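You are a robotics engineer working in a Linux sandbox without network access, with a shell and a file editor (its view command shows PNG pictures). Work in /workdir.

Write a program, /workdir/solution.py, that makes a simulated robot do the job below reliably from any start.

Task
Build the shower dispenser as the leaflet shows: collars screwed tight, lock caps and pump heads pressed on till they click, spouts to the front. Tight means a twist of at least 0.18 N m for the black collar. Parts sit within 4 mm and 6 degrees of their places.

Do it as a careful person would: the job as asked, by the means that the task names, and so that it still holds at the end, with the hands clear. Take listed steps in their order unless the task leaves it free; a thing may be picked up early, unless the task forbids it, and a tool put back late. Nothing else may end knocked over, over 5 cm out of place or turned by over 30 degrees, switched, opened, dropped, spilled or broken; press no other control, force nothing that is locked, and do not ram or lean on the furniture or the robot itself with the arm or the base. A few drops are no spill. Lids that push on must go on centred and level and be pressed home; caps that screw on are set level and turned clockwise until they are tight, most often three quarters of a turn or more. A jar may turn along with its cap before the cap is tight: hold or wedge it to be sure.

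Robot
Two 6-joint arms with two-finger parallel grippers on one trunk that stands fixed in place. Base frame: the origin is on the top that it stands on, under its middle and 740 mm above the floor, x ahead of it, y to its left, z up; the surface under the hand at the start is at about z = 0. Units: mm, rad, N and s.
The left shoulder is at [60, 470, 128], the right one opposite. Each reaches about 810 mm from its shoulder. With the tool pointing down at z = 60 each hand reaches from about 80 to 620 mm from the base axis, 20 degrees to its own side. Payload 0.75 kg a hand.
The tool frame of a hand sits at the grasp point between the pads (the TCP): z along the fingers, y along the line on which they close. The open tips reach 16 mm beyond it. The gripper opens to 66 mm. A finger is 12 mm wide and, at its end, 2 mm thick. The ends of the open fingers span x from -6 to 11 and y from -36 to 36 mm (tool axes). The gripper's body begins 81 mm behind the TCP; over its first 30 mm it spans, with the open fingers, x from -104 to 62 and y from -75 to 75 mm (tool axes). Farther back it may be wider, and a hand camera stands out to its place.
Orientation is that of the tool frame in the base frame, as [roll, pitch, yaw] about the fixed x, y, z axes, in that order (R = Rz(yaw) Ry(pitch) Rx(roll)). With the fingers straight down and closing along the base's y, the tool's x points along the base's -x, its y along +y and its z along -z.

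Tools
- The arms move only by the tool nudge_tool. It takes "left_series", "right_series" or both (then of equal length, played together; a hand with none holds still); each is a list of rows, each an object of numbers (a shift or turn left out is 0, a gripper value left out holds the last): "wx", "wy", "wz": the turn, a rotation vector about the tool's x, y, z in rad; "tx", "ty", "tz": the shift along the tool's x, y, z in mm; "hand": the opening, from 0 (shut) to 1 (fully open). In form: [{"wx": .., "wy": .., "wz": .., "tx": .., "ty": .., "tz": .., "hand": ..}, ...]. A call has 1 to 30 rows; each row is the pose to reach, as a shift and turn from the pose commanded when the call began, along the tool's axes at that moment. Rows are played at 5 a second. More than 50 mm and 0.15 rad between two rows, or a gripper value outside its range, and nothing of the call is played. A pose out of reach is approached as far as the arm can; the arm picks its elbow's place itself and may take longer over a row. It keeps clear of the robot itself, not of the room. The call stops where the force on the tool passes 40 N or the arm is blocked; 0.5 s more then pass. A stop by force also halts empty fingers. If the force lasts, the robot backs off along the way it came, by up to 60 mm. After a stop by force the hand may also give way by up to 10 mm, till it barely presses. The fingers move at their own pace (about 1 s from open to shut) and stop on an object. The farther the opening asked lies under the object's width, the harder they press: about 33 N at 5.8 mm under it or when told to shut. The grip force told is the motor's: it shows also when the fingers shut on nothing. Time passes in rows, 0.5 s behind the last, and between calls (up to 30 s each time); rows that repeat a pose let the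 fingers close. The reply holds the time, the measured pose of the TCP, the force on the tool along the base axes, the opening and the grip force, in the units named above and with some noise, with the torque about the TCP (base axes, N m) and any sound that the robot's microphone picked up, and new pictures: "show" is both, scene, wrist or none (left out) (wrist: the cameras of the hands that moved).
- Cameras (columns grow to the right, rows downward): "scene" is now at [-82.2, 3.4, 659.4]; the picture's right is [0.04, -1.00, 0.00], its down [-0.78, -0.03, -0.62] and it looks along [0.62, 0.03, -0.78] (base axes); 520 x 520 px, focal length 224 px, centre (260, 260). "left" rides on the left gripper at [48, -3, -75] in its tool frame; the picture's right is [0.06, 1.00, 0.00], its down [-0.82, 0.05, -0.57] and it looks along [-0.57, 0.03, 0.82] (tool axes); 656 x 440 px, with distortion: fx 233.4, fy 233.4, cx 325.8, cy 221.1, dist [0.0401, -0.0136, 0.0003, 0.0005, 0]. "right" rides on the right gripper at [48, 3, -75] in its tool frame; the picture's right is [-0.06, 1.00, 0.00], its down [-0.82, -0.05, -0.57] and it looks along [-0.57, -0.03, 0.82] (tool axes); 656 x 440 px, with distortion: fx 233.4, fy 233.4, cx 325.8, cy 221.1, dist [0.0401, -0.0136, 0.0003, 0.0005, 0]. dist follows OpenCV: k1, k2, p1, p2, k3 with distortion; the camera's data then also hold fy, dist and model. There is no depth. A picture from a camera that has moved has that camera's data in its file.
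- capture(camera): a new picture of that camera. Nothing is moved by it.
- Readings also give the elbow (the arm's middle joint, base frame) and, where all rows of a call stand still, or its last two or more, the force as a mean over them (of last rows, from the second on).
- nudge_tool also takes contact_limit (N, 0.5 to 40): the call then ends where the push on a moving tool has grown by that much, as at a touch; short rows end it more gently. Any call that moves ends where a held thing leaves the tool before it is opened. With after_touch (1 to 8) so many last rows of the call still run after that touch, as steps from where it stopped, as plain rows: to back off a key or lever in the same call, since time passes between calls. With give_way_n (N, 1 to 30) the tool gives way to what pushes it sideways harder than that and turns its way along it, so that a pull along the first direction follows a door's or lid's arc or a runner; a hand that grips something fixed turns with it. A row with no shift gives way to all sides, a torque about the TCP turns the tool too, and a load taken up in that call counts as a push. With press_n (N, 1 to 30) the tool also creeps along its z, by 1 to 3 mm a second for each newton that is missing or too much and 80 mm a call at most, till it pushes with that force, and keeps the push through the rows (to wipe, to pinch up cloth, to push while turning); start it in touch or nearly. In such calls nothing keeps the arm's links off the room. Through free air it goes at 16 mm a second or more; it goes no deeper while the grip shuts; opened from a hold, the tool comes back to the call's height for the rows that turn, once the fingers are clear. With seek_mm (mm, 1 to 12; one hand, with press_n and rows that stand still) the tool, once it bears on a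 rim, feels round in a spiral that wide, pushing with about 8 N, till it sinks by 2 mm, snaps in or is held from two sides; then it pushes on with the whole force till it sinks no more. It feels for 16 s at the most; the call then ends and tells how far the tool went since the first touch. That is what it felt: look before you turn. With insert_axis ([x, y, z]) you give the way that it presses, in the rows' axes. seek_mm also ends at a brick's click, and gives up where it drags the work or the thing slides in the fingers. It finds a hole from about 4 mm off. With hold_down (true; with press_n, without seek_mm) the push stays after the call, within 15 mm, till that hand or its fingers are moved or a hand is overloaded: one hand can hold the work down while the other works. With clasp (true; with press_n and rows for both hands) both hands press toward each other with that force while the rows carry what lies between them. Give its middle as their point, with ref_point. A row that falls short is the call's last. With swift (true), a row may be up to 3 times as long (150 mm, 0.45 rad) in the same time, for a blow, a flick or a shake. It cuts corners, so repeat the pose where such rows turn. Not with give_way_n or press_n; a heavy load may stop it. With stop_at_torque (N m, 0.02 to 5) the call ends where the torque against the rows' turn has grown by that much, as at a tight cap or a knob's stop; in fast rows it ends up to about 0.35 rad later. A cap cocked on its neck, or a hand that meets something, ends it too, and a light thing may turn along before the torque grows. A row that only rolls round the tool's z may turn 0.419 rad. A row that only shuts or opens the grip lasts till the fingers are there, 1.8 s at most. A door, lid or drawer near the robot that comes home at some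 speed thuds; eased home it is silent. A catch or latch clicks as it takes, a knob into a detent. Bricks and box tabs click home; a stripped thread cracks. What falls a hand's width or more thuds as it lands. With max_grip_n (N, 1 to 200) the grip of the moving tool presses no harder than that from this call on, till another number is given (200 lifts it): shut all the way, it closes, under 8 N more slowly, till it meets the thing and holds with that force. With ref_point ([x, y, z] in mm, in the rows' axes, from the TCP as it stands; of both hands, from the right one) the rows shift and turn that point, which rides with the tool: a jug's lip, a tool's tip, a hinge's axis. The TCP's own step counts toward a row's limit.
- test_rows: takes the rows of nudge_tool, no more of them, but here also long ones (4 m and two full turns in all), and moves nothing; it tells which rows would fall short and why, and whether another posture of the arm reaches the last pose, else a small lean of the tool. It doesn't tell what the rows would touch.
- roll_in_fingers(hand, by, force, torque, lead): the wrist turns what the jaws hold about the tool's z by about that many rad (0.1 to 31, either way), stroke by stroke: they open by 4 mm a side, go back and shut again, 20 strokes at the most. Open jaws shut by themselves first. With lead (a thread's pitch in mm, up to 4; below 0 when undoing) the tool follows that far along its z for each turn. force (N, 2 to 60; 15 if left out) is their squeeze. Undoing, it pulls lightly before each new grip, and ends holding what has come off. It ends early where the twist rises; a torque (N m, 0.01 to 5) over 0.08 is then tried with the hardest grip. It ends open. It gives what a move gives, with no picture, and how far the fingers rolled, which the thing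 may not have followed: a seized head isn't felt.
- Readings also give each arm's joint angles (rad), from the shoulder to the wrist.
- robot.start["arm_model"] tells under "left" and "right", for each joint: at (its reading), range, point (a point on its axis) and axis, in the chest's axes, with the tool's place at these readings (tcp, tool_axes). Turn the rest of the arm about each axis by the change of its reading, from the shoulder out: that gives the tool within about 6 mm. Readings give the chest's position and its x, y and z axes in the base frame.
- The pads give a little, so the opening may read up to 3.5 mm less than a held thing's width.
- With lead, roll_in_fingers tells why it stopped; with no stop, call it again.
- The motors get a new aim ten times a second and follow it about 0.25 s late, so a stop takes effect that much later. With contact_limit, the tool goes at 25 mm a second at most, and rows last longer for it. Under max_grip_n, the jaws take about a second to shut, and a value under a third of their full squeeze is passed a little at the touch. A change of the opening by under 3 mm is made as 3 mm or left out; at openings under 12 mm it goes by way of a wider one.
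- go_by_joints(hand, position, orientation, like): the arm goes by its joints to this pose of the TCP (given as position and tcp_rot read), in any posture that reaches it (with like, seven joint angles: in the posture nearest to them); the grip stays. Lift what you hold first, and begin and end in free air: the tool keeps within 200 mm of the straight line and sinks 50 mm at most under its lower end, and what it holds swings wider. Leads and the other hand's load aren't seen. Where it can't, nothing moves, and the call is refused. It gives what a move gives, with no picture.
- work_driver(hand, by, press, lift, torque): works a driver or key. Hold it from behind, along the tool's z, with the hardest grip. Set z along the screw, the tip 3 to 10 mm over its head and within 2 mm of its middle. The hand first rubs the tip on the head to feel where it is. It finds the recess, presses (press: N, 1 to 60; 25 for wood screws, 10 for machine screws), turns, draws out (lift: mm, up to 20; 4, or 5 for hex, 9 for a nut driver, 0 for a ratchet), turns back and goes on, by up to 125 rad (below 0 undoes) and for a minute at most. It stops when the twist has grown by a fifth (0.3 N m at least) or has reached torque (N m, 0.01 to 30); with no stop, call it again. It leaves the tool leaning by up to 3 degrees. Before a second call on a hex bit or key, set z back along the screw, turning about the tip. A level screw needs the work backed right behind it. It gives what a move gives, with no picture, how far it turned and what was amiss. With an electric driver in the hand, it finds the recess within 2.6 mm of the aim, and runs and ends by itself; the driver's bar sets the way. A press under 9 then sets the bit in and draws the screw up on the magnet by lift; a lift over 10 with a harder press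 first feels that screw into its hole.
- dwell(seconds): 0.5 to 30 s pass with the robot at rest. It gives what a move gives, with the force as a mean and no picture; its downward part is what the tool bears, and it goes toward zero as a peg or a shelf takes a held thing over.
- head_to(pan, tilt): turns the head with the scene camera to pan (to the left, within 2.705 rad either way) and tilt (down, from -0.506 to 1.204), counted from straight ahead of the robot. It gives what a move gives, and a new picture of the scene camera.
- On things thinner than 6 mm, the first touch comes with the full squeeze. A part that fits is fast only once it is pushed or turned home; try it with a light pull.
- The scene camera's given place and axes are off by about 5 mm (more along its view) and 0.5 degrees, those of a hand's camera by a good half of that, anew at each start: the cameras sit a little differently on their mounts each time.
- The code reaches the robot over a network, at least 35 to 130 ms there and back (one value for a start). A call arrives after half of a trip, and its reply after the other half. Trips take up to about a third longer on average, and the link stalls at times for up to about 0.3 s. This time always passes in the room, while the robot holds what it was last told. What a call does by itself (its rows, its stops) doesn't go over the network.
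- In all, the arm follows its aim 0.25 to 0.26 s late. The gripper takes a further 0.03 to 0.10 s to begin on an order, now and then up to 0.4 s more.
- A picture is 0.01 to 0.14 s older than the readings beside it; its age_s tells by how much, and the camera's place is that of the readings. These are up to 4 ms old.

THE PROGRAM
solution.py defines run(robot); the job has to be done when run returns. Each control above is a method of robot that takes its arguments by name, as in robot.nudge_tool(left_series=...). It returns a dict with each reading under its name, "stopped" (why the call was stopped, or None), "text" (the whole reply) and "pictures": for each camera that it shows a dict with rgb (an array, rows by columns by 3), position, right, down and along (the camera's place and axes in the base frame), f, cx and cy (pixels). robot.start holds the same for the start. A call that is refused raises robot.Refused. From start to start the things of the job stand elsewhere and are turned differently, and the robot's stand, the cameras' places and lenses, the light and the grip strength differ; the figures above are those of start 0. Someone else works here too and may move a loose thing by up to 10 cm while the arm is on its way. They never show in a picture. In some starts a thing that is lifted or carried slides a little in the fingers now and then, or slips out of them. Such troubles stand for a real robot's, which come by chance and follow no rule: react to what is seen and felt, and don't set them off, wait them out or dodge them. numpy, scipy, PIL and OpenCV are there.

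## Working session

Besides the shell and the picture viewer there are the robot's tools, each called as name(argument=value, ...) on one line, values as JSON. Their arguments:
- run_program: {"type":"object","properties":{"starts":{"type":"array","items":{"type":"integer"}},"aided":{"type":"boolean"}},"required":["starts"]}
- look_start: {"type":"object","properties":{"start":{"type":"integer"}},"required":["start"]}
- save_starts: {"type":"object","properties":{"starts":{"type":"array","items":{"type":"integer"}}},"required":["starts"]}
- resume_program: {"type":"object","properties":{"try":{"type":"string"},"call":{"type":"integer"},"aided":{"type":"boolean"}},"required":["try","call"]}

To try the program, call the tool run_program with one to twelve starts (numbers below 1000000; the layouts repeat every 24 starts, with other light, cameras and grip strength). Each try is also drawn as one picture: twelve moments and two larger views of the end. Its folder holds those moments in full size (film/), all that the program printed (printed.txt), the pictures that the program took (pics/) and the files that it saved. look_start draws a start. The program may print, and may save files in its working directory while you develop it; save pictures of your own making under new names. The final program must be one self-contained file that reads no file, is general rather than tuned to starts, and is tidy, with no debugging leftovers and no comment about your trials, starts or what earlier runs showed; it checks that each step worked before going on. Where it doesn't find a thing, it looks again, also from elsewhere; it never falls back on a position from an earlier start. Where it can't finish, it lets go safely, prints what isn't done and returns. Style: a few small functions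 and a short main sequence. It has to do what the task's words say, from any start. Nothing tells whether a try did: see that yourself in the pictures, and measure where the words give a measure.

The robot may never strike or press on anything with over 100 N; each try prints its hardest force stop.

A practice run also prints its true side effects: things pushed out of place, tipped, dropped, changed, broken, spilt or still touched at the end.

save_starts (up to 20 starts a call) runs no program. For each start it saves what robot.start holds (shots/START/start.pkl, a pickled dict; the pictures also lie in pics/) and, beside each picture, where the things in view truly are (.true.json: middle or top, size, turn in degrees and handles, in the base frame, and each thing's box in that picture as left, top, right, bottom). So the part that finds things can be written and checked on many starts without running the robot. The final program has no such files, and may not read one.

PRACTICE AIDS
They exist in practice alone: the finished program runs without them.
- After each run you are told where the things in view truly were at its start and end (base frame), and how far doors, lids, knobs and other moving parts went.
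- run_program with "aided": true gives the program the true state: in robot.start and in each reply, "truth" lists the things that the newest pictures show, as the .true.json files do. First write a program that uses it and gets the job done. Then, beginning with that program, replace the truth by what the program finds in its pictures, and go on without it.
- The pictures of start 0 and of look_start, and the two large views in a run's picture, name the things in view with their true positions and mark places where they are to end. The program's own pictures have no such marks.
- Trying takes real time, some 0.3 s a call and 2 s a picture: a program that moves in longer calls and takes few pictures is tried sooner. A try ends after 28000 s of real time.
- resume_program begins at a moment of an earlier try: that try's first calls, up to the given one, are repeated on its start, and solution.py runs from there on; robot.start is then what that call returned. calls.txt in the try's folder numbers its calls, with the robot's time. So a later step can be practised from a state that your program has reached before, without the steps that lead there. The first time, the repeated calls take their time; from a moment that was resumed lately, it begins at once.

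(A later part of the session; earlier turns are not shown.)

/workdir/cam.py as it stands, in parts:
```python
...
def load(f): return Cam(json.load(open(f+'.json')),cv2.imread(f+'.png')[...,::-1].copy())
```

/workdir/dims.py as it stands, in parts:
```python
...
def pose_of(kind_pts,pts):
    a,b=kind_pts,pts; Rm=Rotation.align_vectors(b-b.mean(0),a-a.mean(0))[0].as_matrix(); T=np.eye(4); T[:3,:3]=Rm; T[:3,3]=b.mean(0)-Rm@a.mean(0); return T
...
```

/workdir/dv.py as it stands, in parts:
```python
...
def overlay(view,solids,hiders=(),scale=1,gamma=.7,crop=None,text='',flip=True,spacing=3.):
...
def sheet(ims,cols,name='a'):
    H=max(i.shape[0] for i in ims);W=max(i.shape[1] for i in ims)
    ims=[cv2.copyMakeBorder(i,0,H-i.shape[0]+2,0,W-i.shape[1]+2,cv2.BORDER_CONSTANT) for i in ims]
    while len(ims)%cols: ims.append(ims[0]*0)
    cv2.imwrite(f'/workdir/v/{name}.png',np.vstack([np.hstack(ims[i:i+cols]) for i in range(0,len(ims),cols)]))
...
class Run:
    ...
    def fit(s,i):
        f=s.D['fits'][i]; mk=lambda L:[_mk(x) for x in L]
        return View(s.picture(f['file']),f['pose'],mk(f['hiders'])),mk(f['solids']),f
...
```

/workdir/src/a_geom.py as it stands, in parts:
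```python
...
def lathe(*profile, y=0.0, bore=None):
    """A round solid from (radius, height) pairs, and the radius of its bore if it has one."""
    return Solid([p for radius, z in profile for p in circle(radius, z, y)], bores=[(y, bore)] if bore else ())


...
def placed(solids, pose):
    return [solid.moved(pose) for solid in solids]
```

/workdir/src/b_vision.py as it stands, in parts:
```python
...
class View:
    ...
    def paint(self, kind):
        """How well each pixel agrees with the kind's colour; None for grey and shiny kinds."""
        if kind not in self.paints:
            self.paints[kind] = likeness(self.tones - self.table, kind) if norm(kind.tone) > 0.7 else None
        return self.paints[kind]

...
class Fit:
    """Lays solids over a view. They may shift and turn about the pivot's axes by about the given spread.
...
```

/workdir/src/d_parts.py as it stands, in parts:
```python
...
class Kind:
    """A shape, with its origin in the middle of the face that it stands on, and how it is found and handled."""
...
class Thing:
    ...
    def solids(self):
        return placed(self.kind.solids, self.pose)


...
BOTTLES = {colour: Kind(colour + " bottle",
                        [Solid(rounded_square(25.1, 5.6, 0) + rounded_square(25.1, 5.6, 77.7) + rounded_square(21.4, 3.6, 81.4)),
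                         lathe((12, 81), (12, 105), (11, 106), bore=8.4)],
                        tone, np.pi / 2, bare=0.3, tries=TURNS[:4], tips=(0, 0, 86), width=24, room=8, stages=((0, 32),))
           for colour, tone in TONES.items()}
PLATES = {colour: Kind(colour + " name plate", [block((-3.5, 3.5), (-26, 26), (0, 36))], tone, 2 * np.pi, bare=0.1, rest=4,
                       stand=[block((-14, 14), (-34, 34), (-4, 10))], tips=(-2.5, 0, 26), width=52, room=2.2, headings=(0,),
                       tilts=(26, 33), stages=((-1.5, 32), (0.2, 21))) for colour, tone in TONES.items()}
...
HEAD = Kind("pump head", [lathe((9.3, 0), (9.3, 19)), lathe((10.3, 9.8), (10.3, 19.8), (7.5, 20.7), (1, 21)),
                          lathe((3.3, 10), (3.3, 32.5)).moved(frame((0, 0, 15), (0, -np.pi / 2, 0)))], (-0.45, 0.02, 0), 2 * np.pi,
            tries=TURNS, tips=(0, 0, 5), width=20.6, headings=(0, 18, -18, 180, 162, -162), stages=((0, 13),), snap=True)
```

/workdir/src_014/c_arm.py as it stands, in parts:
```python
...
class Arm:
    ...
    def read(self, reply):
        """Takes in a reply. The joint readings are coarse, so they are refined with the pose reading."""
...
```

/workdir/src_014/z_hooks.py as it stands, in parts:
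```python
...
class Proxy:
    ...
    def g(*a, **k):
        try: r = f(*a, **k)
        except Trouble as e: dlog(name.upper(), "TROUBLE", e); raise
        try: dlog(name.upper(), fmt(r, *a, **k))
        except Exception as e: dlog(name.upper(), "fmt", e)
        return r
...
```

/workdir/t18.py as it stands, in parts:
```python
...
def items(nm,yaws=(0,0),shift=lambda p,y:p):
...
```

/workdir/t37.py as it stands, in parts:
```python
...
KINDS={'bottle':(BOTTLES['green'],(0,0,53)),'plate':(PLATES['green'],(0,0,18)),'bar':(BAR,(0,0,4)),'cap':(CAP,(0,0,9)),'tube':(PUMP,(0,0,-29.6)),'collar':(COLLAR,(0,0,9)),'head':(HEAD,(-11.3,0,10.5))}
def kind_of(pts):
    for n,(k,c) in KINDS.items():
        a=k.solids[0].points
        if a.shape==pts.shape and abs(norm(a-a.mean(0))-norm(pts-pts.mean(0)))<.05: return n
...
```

```bash
cd /workdir && cat dv.py mock.py t37.py t44.py t50.py; ls runs | tail -30
```

```text
# dev helpers
import sys,glob,pickle,json,time,os
for f in sorted(glob.glob('/workdir/src/[a-y]_*.py')): exec(compile(open(f).read(),f,'exec'))
np.set_printoptions(precision=2,suppress=True,linewidth=200)
def pic(f):
    d=json.load(open(f+'.json')); d['rgb']=cv2.imread(f+'.png')[...,::-1]; return d
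def overlay(view,solids,hiders=(),scale=1,gamma=.7,crop=None,text='',flip=True,spacing=3.):
    im=(255*(view.rgb.clip(0,255)/255)**gamma).astype(np.uint8)[...,::-1]
    uv=view.project(outline(view,solids,hiders,None,spacing)[0]) if len(solids) else np.zeros((0,2))
    o=np.zeros(2)
    if crop is not None:
        c=(uv.min(0)+uv.max(0))/2 if len(uv) else view.size/2; h=np.array(crop)
        o=np.clip(c-h/2,0,view.size-h).astype(int); im=im[o[1]:o[1]+h[1],o[0]:o[0]+h[0]]
    im=cv2.resize(im,None,fx=scale,fy=scale,interpolation=cv2.INTER_CUBIC)
    for u in (uv-o+.5)*scale-.5: cv2.circle(im,tuple(np.rint(u).astype(int).tolist()),int(scale>=2),(255,255,0),-1)
    if flip: im=im[::-1,::-1].copy()
    cv2.putText(im,text,(4,14),0,.45,(0,0,255),1)
    return im
def sheet(ims,cols,name='a'):
    H=max(i.shape[0] for i in ims);W=max(i.shape[1] for i in ims)
    ims=[cv2.copyMakeBorder(i,0,H-i.shape[0]+2,0,W-i.shape[1]+2,cv2.BORDER_CONSTANT) for i in ims]
    while len(ims)%cols: ims.append(ims[0]*0)
    cv2.imwrite(f'/workdir/v/{name}.png',np.vstack([np.hstack(ims[i:i+cols]) for i in range(0,len(ims),cols)]))
def _mk(x):
    o=Solid(); o.points,o.planes,o.edges,o.normals=x[0].astype(float),x[1].astype(float),x[2],x[3].astype(float); return o
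class Fake:
    def __init__(s,start): s.start=start
    def nudge_tool(s,**k): return s.rep
class Run:
    def __init__(s,name):
        s.dir=glob.glob(f'/workdir/runs/{name}')[0]; s.D=pickle.load(open(s.dir+'/dev.pkl','rb')); s.P={}; s.rep={}
        for c in('left','right','scene'):
            fs=sorted(glob.glob(f'{s.dir}/pics/*_{c}.png'),key=lambda f:int(os.path.basename(f).split('_')[0]))
            rs=[r for r in [s.D['start']]+[x[2] for x in s.D['calls']] if c in r['pictures']]
            if len(fs)!=len(rs): print('count differs',c,len(fs),len(rs))
            for f,r in zip(fs,rs): s.P[r['pictures'][c]['file']]=(f,r['pictures'][c]); s.rep[r['pictures'][c]['file']]=r
    def picture(s,file): f,d=s.P[file]; return dict(d,rgb=cv2.imread(f)[...,::-1])
    def reply(s,file): return dict(s.rep[file],pictures={file.split('_')[1]:s.picture(file)})
    def fit(s,i):
        f=s.D['fits'][i]; mk=lambda L:[_mk(x) for x in L]
        return View(s.picture(f['file']),f['pose'],mk(f['hiders'])),mk(f['solids']),f
    def show(s,i,**k):
        v,S,f=s.fit(i); return overlay(v,placed(S,f['move']),text='%d %s m%.2f'%(i,f['file'],f['match']),flip='scene' not in f['file'],**k)
# ideal mock: kinematics only, vision replaced by the layout
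from dv import *
import dv, traceback
from multiprocessing import Pool
def layout(s):
    th=[]
    for c in('scene','left','right'):
        for t in json.load(open(f'shots/{s}/pics/000_{c}.true.json'))['things']:
            if not any(t['name']==u['name'] and t['centre']==u['centre'] for u in th): th.append(t)
    P=max([t['centre'] for t in th if 'tube' in t['name']],key=lambda p:p[1]); xb,yb=P[0]-99.5,P[1]+244
    L=[(BASE,upright(xb,yb)),(RACK,upright(P[0],P[1]-56)),(LEAFLET,upright(xb+(120 if s in(2,5,10) else 228),yb-60*(s in(2,10))))]
    for t in th:
        n=t['name'].split(); x,y=t['centre'][:2]; a=np.radians(t['yaw'])
        if n[-1]=='bottle': L.append((BOTTLES[n[0]],upright(x,y,0,a)))
        if n[-1]=='plate': L.append((PLATES[n[0]],upright(x,y,4)))
        if n[-1]=='bar': L.append((BAR,upright(x,y,12)))
        if n[-1]=='collar': L.append((COLLAR,upright(x,y)))
        if n[-1]=='head': L.append((HEAD,upright(x,y,0,a+np.pi/2*(1 if s%2 else -1))@frame((11,0,0))))
    rg=np.random.default_rng(s); n=0
    while n<2:
        p=np.array([xb-rg.uniform(80,190),yb-rg.uniform(40,200),5])
        if min(so.distance(p[None])[0] for k,T in L for so in placed(k.solids,T))>40 and norm(p)>90: L.append((CAP,upright(*p[:2]))); n+=1
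    return L
class MFit:
    def __init__(s,*a,**k): s.move=np.eye(4); s.match=.9; s.count=200; s.step=np.zeros(6); s.covariance=np.eye(6)*1e-4
class MView:
    def __init__(s,picture,pose=None,hiders=()): s.picture=picture; s.pose=np.eye(4) if pose is None else pose; s.hiders=list(hiders)
def one(s):
    L=layout(s); start=pickle.load(open(f'shots/{s}/start.pkl','rb')); out=[]; N=[0,0]
    class R:
        def head_to(s,**k): return dict(pictures=dict(scene={}))
        def roll_in_fingers(s,**k): return None
    R.start=start; used=[]
    def spot(view,kind,known,guess=None):
        if guess is not None: return .9,guess
        for i,(k,T) in enumerate(L):
            if k is kind and i not in used: used.append(i); return .9,T
        return 0,None
    def play(A,aims,opening=None,**k):
        N[0]+=1; N[1]+=len(A.rows(aims)); A.aim=aims[-1]; A.reply=dict(stopped=None,text='',pictures={A.side:{}})
        if opening is not None: A.width=opening or cur[0].width
        return True
    def follow(A,path,push=0,free=True,**k):
        play(A,path); A.joints=path[-1]
        if A.load: A.load.pose=A.pose@A.held
        return True
    cur=[None]; rd=Arm.read; tk=dv.take
    def take(b,part,goal):
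        cur[0]=part.kind; p=tk(b,part,goal)
        if p: out.append('%s%s%d:%.0f'%(part.kind.name.split()[-1][:2],p.arm.side[0].upper(),round(57.3*(np.pi-lean_of(p.grip))),p.cost)+('>' if goal[2,3]==0 else ''))
        return p
    Arm.play=play; Arm.follow=follow; Arm.regain=lambda A:None; Arm.read=lambda A,r: r and rd(A,r)
    dv.turn_down=lambda a,t:12.7; dv.spot=spot; dv.Fit=MFit; dv.View=MView; dv.take=take; dv.fit_standing=lambda v,k,p,*a:(.9,p); t=time.time()
    try: dv.run(R())
    except Trouble as e: out.append('!! '+str(e))
    except Exception: out.append(traceback.format_exc()[-500:])
    Arm.read=rd; dv.take=tk
    print(s,'%ds'%(time.time()-t),N,' '.join(out),flush=True)
if __name__=='__main__': Pool(2).map(one,[int(a) for a in sys.argv[1:]] or range(24),1)
from dv import *
from dims import pose_of
import collections
KINDS={'bottle':(BOTTLES['green'],(0,0,53)),'plate':(PLATES['green'],(0,0,18)),'bar':(BAR,(0,0,4)),'cap':(CAP,(0,0,9)),'tube':(PUMP,(0,0,-29.6)),'collar':(COLLAR,(0,0,9)),'head':(HEAD,(-11.3,0,10.5))}
def kind_of(pts):
    for n,(k,c) in KINDS.items():
        a=k.solids[0].points
        if a.shape==pts.shape and abs(norm(a-a.mean(0))-norm(pts-pts.mean(0)))<.05: return n
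def views(run):
    R=Run(run); F=R.D['fits']; out=[]
    for i,f in enumerate(F):
        if f['who'].startswith('register<line_up') and f['match']>.5:
            js=[j for j in range(max(0,i-3),i) if F[j]['file']==f['file'] and F[j]['who'].startswith('in_hand')]
            if not js: continue
            g=F[js[-1]]; pts=g['solids'][0][0].astype(float); n=kind_of(pts)
            if not n: continue
            k,c=KINDS[n]; P=pose_of(k.solids[0].points,apply(g['move'] if g['match']>.5 else np.eye(4),pts))
            B=pose_of(BASE.solids[0].points,apply(f['move'],f['solids'][0][0].astype(float)))
            out.append((n,f['file'],i,js[-1],inv(B)@P,B))
    return R,out
YB={1:50,3:-100,5:-50,8:-100,11:50,14:0}
if __name__=='__main__':
  for s in (1,3,5,8,11):
    R,V=views('014_start%d'%s); E=collections.defaultdict(list)
    T0=R.D['start']['truth']; P=max([t['centre'] for t in T0 if 'tube' in t['name']],key=lambda p:p[1]); xb,yb=round(P[0]-99.5,-1)+4,50*round((P[1]+244)/50)
    for n,fl,i,j,P,B in V:
        c=apply(P,KINDS[n][1])+(xb,yb,0)
        T=[t for t in R.rep[fl]['truth'] if n in t['name'] and norm(np.array(t['centre'])-c)<8]
        if T: E[n,fl.split('_')[1][0]].append(np.r_[c-T[0]['centre'],wrap(57.3*yaw_of(P)-T[0]['yaw'],90)*(n in('plate','bar','head','bottle'))])
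    print('start',s,xb,yb)
    for k,e in E.items(): print('  %-7s%s n%3d'%(*k,len(e)),np.round(np.mean(e,0),1),'sd',np.round(np.std(e,0),1))
from t37 import *
import t37
from multiprocessing import Pool
OLDHEAD=Kind('h',[lathe((9.6, 0), (10.3, 5.4), (10.3, 17), (6, 20.3), (1, 21))],(0,0,0)); KINDS['head']=(OLDHEAD,KINDS['head'][1])
def one(s):
    R,V=views('014_start%d'%s); E=collections.defaultdict(list); out=[]
    T0=R.D['start']['truth']; P=max([t['centre'] for t in T0 if 'tube' in t['name']],key=lambda p:p[1]); xb,yb=round(P[0]-99.5,-1)+4,50*round((P[1]+244)/50)
    for n,fl,i,j,P,B in V:
        if n not in('collar','head','tube','bar') or len(E[n,80*round(P[1,3]/80)])>5: continue
        v,S,f=R.fit(i); v.hiders=v.hiders[-4:]; y=80*round(P[1,3]/80); k=HEAD if n=='head' else KINDS[n][0]; tr=R.rep[fl]['truth']
        if n=='head': Pw=B@P; P=inv(B)@Fit(v,placed(k.solids,Pw),Pw,(1.5,1.5,2,.02,.02,.03)).move@Pw
        held=placed(k.solids,B@P); bar=placed(BAR.solids,B@upright(0,0,87.7))*(n!='bar')
        if n in('collar','head'): G=placed(PUMP.solids,B@upright(0,y,112))+placed(BOTTLES['green'].solids[1:],B@upright(0,y,6))*(n=='collar'); gn='tube'; z=106 if n=='collar' else 136; bar+=placed(COLLAR.solids,B@upright(0,y,100))*(n=='head')
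        elif n=='tube': G=placed(BOTTLES['green'].solids[1:],B@upright(0,y,6)); gn='bottle'; z=112
        else: G=sum([placed(BOTTLES['green'].solids[1:],B@upright(0,yy,6)) for yy in(80,0,-80)],[]); gn='bottle'; z=87.7
        goal=B@upright(0,y,z); g=Fit(v,G,goal,(1.5,1.5,.2,1e-4,1e-4,1e-4),held+bar,near=k.solids[0].moved(goal))
        c=apply(P,KINDS[n][1])+(xb,yb,0); T=[t for t in tr if n in t['name'] and norm(np.array(t['centre'])-c)<8]
        H=[np.array(t['centre'][:2])-(0,yy) for t in tr for yy in ((80,0,-80) if n=='bar' else (0,)) if gn in t['name'] and norm(np.array(t['centre'][:2])-(xb,yb+y+yy))<6]
        if T and H: E[n,y].append(np.r_[(c[:2]-g.step[:2]-(xb,yb+y))-(T[0]['centre'][:2]-np.mean(H,0)),g.step[:2],g.match,g.count])
    return '\n'.join(['start %d'%s]+['  %-6s%4d n%d err %s sd %s local %s m %.2f n %d'%(*k,len(e),np.round(np.mean(e,0)[:2],1),np.round(np.std(e,0)[:2],1),np.round(np.mean(e,0)[2:4],1),*np.mean(e,0)[4:]) for k,e in E.items() if e])
print('\n'.join(Pool(2).map(one,(1,3,5,8,11))))
from t37 import *
from multiprocessing import Pool
def one(s):
    R=Run('014_start%d'%s); out=[]
    for side in('left','right'):
      for who in (('calibrate',),('register',)):
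        ids=[i for i,f in enumerate(R.D['fits']) if f['who'].startswith(who) and side in f['file'] and f['match']>.62]
        ids=ids[::1+len(ids)//14]; H=np.zeros((4,4)); b=np.zeros(4)
        for i in ids:
            v,S,f=R.fit(i); S=placed(S,f['move']); X,Dr=outline(v,S,[]); px,nr,rt=linearise(v,X,Dr,v.pose); o,c=nearest_edges(v,px,nr,1.5)
            u=px-v.centre; r2=(u**2).sum(1)/v.focal**2; un=(u*nr).sum(1)
            J=np.c_[(nr[...,None]*rt).sum(1),un/100,nr,un*r2/100]; d=np.zeros(10); pr=np.diag(np.array([3,3,3,.02,.02,.02,1,1,1,1])**-2.)
            for _ in range(5):
                w=c/(1+((o-J@d)/.5)**2); A=(J.T*w)@J; g=(J.T*w)@o; d=np.linalg.solve(A+pr,g)
            K=np.linalg.solve(A[:6,:6]+pr[:6,:6],np.c_[A[:6,6:],g[:6]]); H+=A[6:,6:]-A[6:,:6]@K[:,:4]; b+=g[6:]-A[6:,:6]@K[:,4]
        if ids: out.append('%d %s %s n%d f%%,cx,cy,k%% %s sd %s'%(s,side,who[0][:3],len(ids),np.linalg.solve(H,b).round(2),np.sqrt(np.diag(inv(H))).round(2)))
    return '\n'.join(out)
print('\n'.join(Pool(2).map(one,(1,3,8,11))))
002_start1
004_start0
005_start0
005_start6
006_start0
006_start18
006_start6
008_start22
008_start4
009_start1
010_start1
010_start6
011_start1
011_start3
011_start6
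012_start6
013_start6
014_start1
014_start11
014_start14
014_start3
014_start5
014_start8
```

```bash
cd /workdir; grep -h -i -E "slipped|left the|leaves" runs/*/dev.txt | grep -v "KEY" | cut -c1-220 | head -12; python3 - <<'E'
import pickle,collections
D=pickle.load(open('runs/014_start3/dev.pkl','rb'))
for n,k,r in D['calls']:
    if 'heard' in r: print(repr(r['heard']),[l for l in r['text'].splitlines() if 'heard' in l])
print([k for k in D['calls'][500][2]])
print(len(D['calls']),D['calls'][-1][2]['time'])
E
```

```text
[39 136] STOP nudge_tool stopped in row 8 (left hand): the held thing left the tool; the commanded pose is now the measured one
[39 136] TAKE TROUBLE the left arm was stopped: stopped in row 8 (left hand): the held thing left the tool; the commanded pose is now the measured one
<run_path>.Trouble: the left arm was stopped: stopped in row 8 (left hand): the held thing left the tool; the commanded pose is now the measured one
[232 474] STOP nudge_tool stopped in row 22 (left hand): the held thing left the tool; the commanded pose is now the measured one
[232 474] MOVE_PART TROUBLE the lock bar slipped out of the fingers
[222 474] STOP nudge_tool stopped in row 26 (left hand): the held thing left the tool; the commanded pose is now the measured one
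[222 474] MOVE_PART TROUBLE the lock bar slipped out of the fingers
'snap' ['heard: snap']
'snap' ['heard: snap']
['stopped', 'text', 'time', 'left_position', 'left_tcp_rot', 'left_force', 'left_ft_torque', 'left_width', 'left_grip_force', 'left_joint angles', 'left_elbow', 'right_position', 'right_tcp_rot', 'right_force', 'right_ft_torque', 'right_width', 'right_grip_force', 'right_joint angles', 'right_elbow', "right joints allow a turn about the tool's z of", 'chest position', 'chest axes', 'head pan, tilt', 'stops so far', 'truth', 'pictures']
618 1128.6
```

```bash
cd /workdir && python3 - <<'E'
import pickle,re
for s in (1,3,5,8,11):
    D=pickle.load(open(f'runs/014_start{s}/dev.pkl','rb')); L=open(f'runs/014_start{s}/dev.txt').read().splitlines()
    snaps={i+1:r['heard'] for i,(n,k,r) in enumerate(D['calls']) if 'heard' in r}
    low=None
    for l in L:
        if ' LOWER ' in l: low=l
        if ' TAKE ' in l: tk=l.split()[3:5]
        if ' PRESS ' in l:
            n=int(l.split()[0][1:]); n0=int(low.split()[0][1:])
            ms=[m for m in D['moves'] if n0<m['n']<=n]
            hs=re.findall(r'\((\d+), (?:np.float64\()?(-?[\d.]+)',l)[-len(ms):]
            print(s,tk[1],'low',low.split()[3],[v for k,v in snaps.items() if n0-2<=k<=n0],' '.join('%s:%s%s'%(*h,'*'+snaps[m['n']] if m['n'] in snaps else '') for h,m in zip(hs,ms)))
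E
```

```text
1 cap low 1.4 ['snap'] 6:1.3 12:1.3 18:1.2 24:1.1 30:-0.4 35:-0.3
1 cap low 1.3 ['snap'] 6:1.3 12:1.2 18:-0.4 24:-2.1 30:-2.2 35:-1.5
1 head low 5.5 [] 6:5.5 12:5.2 18:0.9*snap 24:-1.3 30:-15.0 35:-22.0
1 head low 6.6 [] 6:5.9 12:0.7*snap 18:-1.9 24:-4.7 30:-19.5
1 head low 4.9 [] 6:4.9 12:4.4 18:3.3 24:3.1 30:-18.8 35:-24.0
3 cap low 2.2 ['snap'] 6:2.2 12:1.8 18:1.2 24:-0.8 30:-0.8
3 cap low -0.1 ['snap'] 6:-0.1 12:-0.1 18:-0.8 24:-1.1 30:-1.1 35:-1.4
5 cap low 2.2 [] 6:1.9 12:0.7*snap 18:0.3 24:-1.4 30:-1.3
5 cap low 0.2 ['snap'] 6:0.1 12:-0.0 18:-0.2 24:-0.3 30:-1.8
8 cap low 0.8 ['snap'] 6:0.9 12:0.8 18:0.5 24:-0.7 30:-1.5 35:-1.2
8 cap low 0.6 ['snap'] 6:0.5 12:0.1 18:-0.1 24:-0.6 30:-0.5
11 cap low 0.2 ['snap'] 6:0.2 12:-0.2 18:-0.4 24:-0.7 30:-2.0 35:-1.7
11 cap low 1.5 ['snap'] 6:1.5 12:1.4 18:1.3 24:-0.6 30:-0.7 35:-0.3
11 head low 11.5 [] 6:11.0 12:11.2 18:10.6 24:7.9 30:5.4 35:-22.2
11 head low 14.1 [] 6:14.4 12:13.5 18:5.5 24:5.9 30:1.7 35:-13.9
11 head low 12.0 [] 6:11.7 12:11.1 18:6.3 24:6.6 30:2.4 35:-11.2*snap
```

```bash
cd /workdir && export OMP_NUM_THREADS=1 OPENBLAS_NUM_THREADS=1 && cat > t51.py <<'E'
from t37 import *
from multiprocessing import Pool
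OLDHEAD=Kind('h',[lathe((9.6, 0), (10.3, 5.4), (10.3, 17), (6, 20.3), (1, 21))],(0,0,0)); KINDS['head']=(OLDHEAD,KINDS['head'][1])
def one(s):
    R=Run('014_start%d'%s); E=collections.defaultdict(list); L=open(R.dir+'/dev.txt').read().splitlines()
    takes=[(int(l.split()[0][1:]),l.split()[3]) for l in L if ' TAKE ' in l and 'TROUBLE' not in l]
    for i,f in enumerate(R.D['fits']):
        w=f['who'].split('<')[0]
        if w not in('in_hand','inspect'): continue
        if w=='in_hand' and f['spread'][0]>2: continue
        pts=f['solids'][0][0].astype(float); n=kind_of(pts)
        if not n: continue
        k=KINDS[n][0]; P=pose_of(k.solids[0].points,pts); N=int(f['file'].split('_')[0]); col=[c for m,c in takes if m<=N][-1]
        k={'head':HEAD,'bottle':BOTTLES.get(col),'plate':PLATES.get(col)}.get(n,k)
        key=w,n,col[:2]*(n in('bottle','plate'))
        if len(E[key])>=5: continue
        v,S,f=R.fit(i); g=Fit(v,placed(k.solids,P),f['pivot'],f['spread'],(),v.paint(k))
        E[key].append('%d/%d'%(100*g.match,100*g.fill) if v.paint(k) is not None else '%d'%(100*g.match))
    return '\n'.join('%d %s '%(s,w)+' | '.join('%s%s %s'%(k[2],k[1][:3],' '.join(e)) for k,e in E.items() if k[0]==w) for w in('in_hand','inspect'))
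print('\n'.join(Pool(2).map(one,(1,3,5,8,11))))
E
time python3 t51.py
```

```text
1 in_hand pubot 84/53 | orbot 82/31 | grbot 77/37 90/35 | grpla 66/52 62/55 69/53 72/57 74/53 | orpla 7/13 61/5 51/7 46/6 | pupla 73/36 70/37 75/39 75/37 74/37 | cap 94/55 82/71 | tub 82 76 80 73 72 | col 83/75 82/76 78/76 79/73 86/72 | hea 51 48 58 60
1 inspect pubot 90/72 | orbot 84/60 | grbot 79/63 | grpla 58/72 | orpla 75/29 | pupla 63/68 | cap 88/84 100/88 | tub 71 73 79 | col 67/88 75/88 63/90 72/76 61/87 | hea 65 63 23
3 in_hand pubot 84/68 83/67 | orbot 85/40 84/41 | grbot 87/45 88/48 | grpla 95/46 87/47 86/51 | orpla 78/47 89/37 82/47 80/51 83/50 | pupla 93/34 93/28 86/30 | cap 87/67 100/63 | tub 86 84 89 79 81 | col 90/82 91/80 87/81 90/80 87/82
3 inspect pubot 89/72 | orbot 93/63 | grbot 94/85 | grpla 60/75 | orpla 100/80 | pupla 62/70 | cap 100/87 95/85 | tub 76 81 85 | col 63/83 72/77 69/80
5 in_hand pubot 82/65 82/64 | orbot 85/57 86/57 | grbot 84/42 84/36 | grpla 85/44 85/45 76/49 77/48 74/50 | orpla 88/37 78/46 75/49 77/48 76/50 | pupla 72/72 72/72 72/70 72/72 70/71 | cap 92/80 94/84 | tub 71 72 82 78 79 | col 79/76 80/77 77/81 75/80 77/69
5 inspect pubot 86/72 | orbot 91/64 | grbot 89/62 | grpla 63/76 | pupla 100/0 | cap 92/86 92/90 | tub 88 78 79 | col 67/82 62/85 69/91 75/83 79/87
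8 in_hand pubot 83/64 | orbot 87/48 84/52 | grbot 84/44 85/42 | grpla 80/64 93/64 87/53 | orpla 80/53 88/53 86/51 84/53 | pupla 95/42 96/40 91/37 87/36 88/40 | cap 94/75 81/73 | tub 80 81 80 82 82
8 inspect pubot 91/86 | orbot 96/74 | grbot 97/85 | grpla 62/81 | orpla 100/83 | pupla 62/74 | cap 100/90 97/82 | tub 81 76
11 in_hand pubot 81/60 79/61 | orbot 83/59 84/57 | grbot 91/39 91/38 | grpla 89/51 94/50 80/42 75/45 74/50 | orpla 83/46 79/42 81/50 75/44 79/44 | pupla 83/44 93/42 79/39 75/39 74/39 | cap 84/85 86/83 82/83 | tub 80 83 84 84 84 | col 91/80 90/78 89/77 92/76 86/80 | hea 56 59 56 56 59
11 inspect pubot 84/87 | orbot 93/82 | grbot 88/75 | grpla 62/84 | orpla 98/83 | pupla 64/76 | cap 92/93 95/92 | tub 80 81 86 | col 58/82 74/91 58/93 78/83 70/89 | hea 22 17 75
real	0m22.970s
user	0m35.806s
sys	0m0.667s
```

```bash
cd /workdir && export OMP_NUM_THREADS=1 OPENBLAS_NUM_THREADS=1 && cat > t52.py <<'E'
from t37 import *
OLDHEAD=Kind('h',[lathe((9.6, 0), (10.3, 5.4), (10.3, 17), (6, 20.3), (1, 21))],(0,0,0)); KINDS['head']=(OLDHEAD,KINDS['head'][1])
ims=[]
for s,who,kind,pick in((1,'in_hand','head',0),(1,'in_hand','head',3),(11,'in_hand','head',0),(5,'inspect','plate',-1)):
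    R=Run('014_start%d'%s); F=[i for i,f in enumerate(R.D['fits']) if f['who'].startswith(who) and kind_of(f['solids'][0][0].astype(float))==kind]
    v,S,f=R.fit(F[pick]); k=KINDS[kind][0]; P=pose_of(k.solids[0].points,S[0].points); k=HEAD if kind=='head' else k
    g=Fit(v,placed(k.solids,P),f['pivot'],f['spread'])
    ims.append(overlay(v,placed(k.solids,g.move@P),scale=3,crop=(130,130),text='%d m%.2f'%(s,g.match),spacing=4))
sheet(ims,4)
E
python3 t52.py
```

```text
(no output)
```

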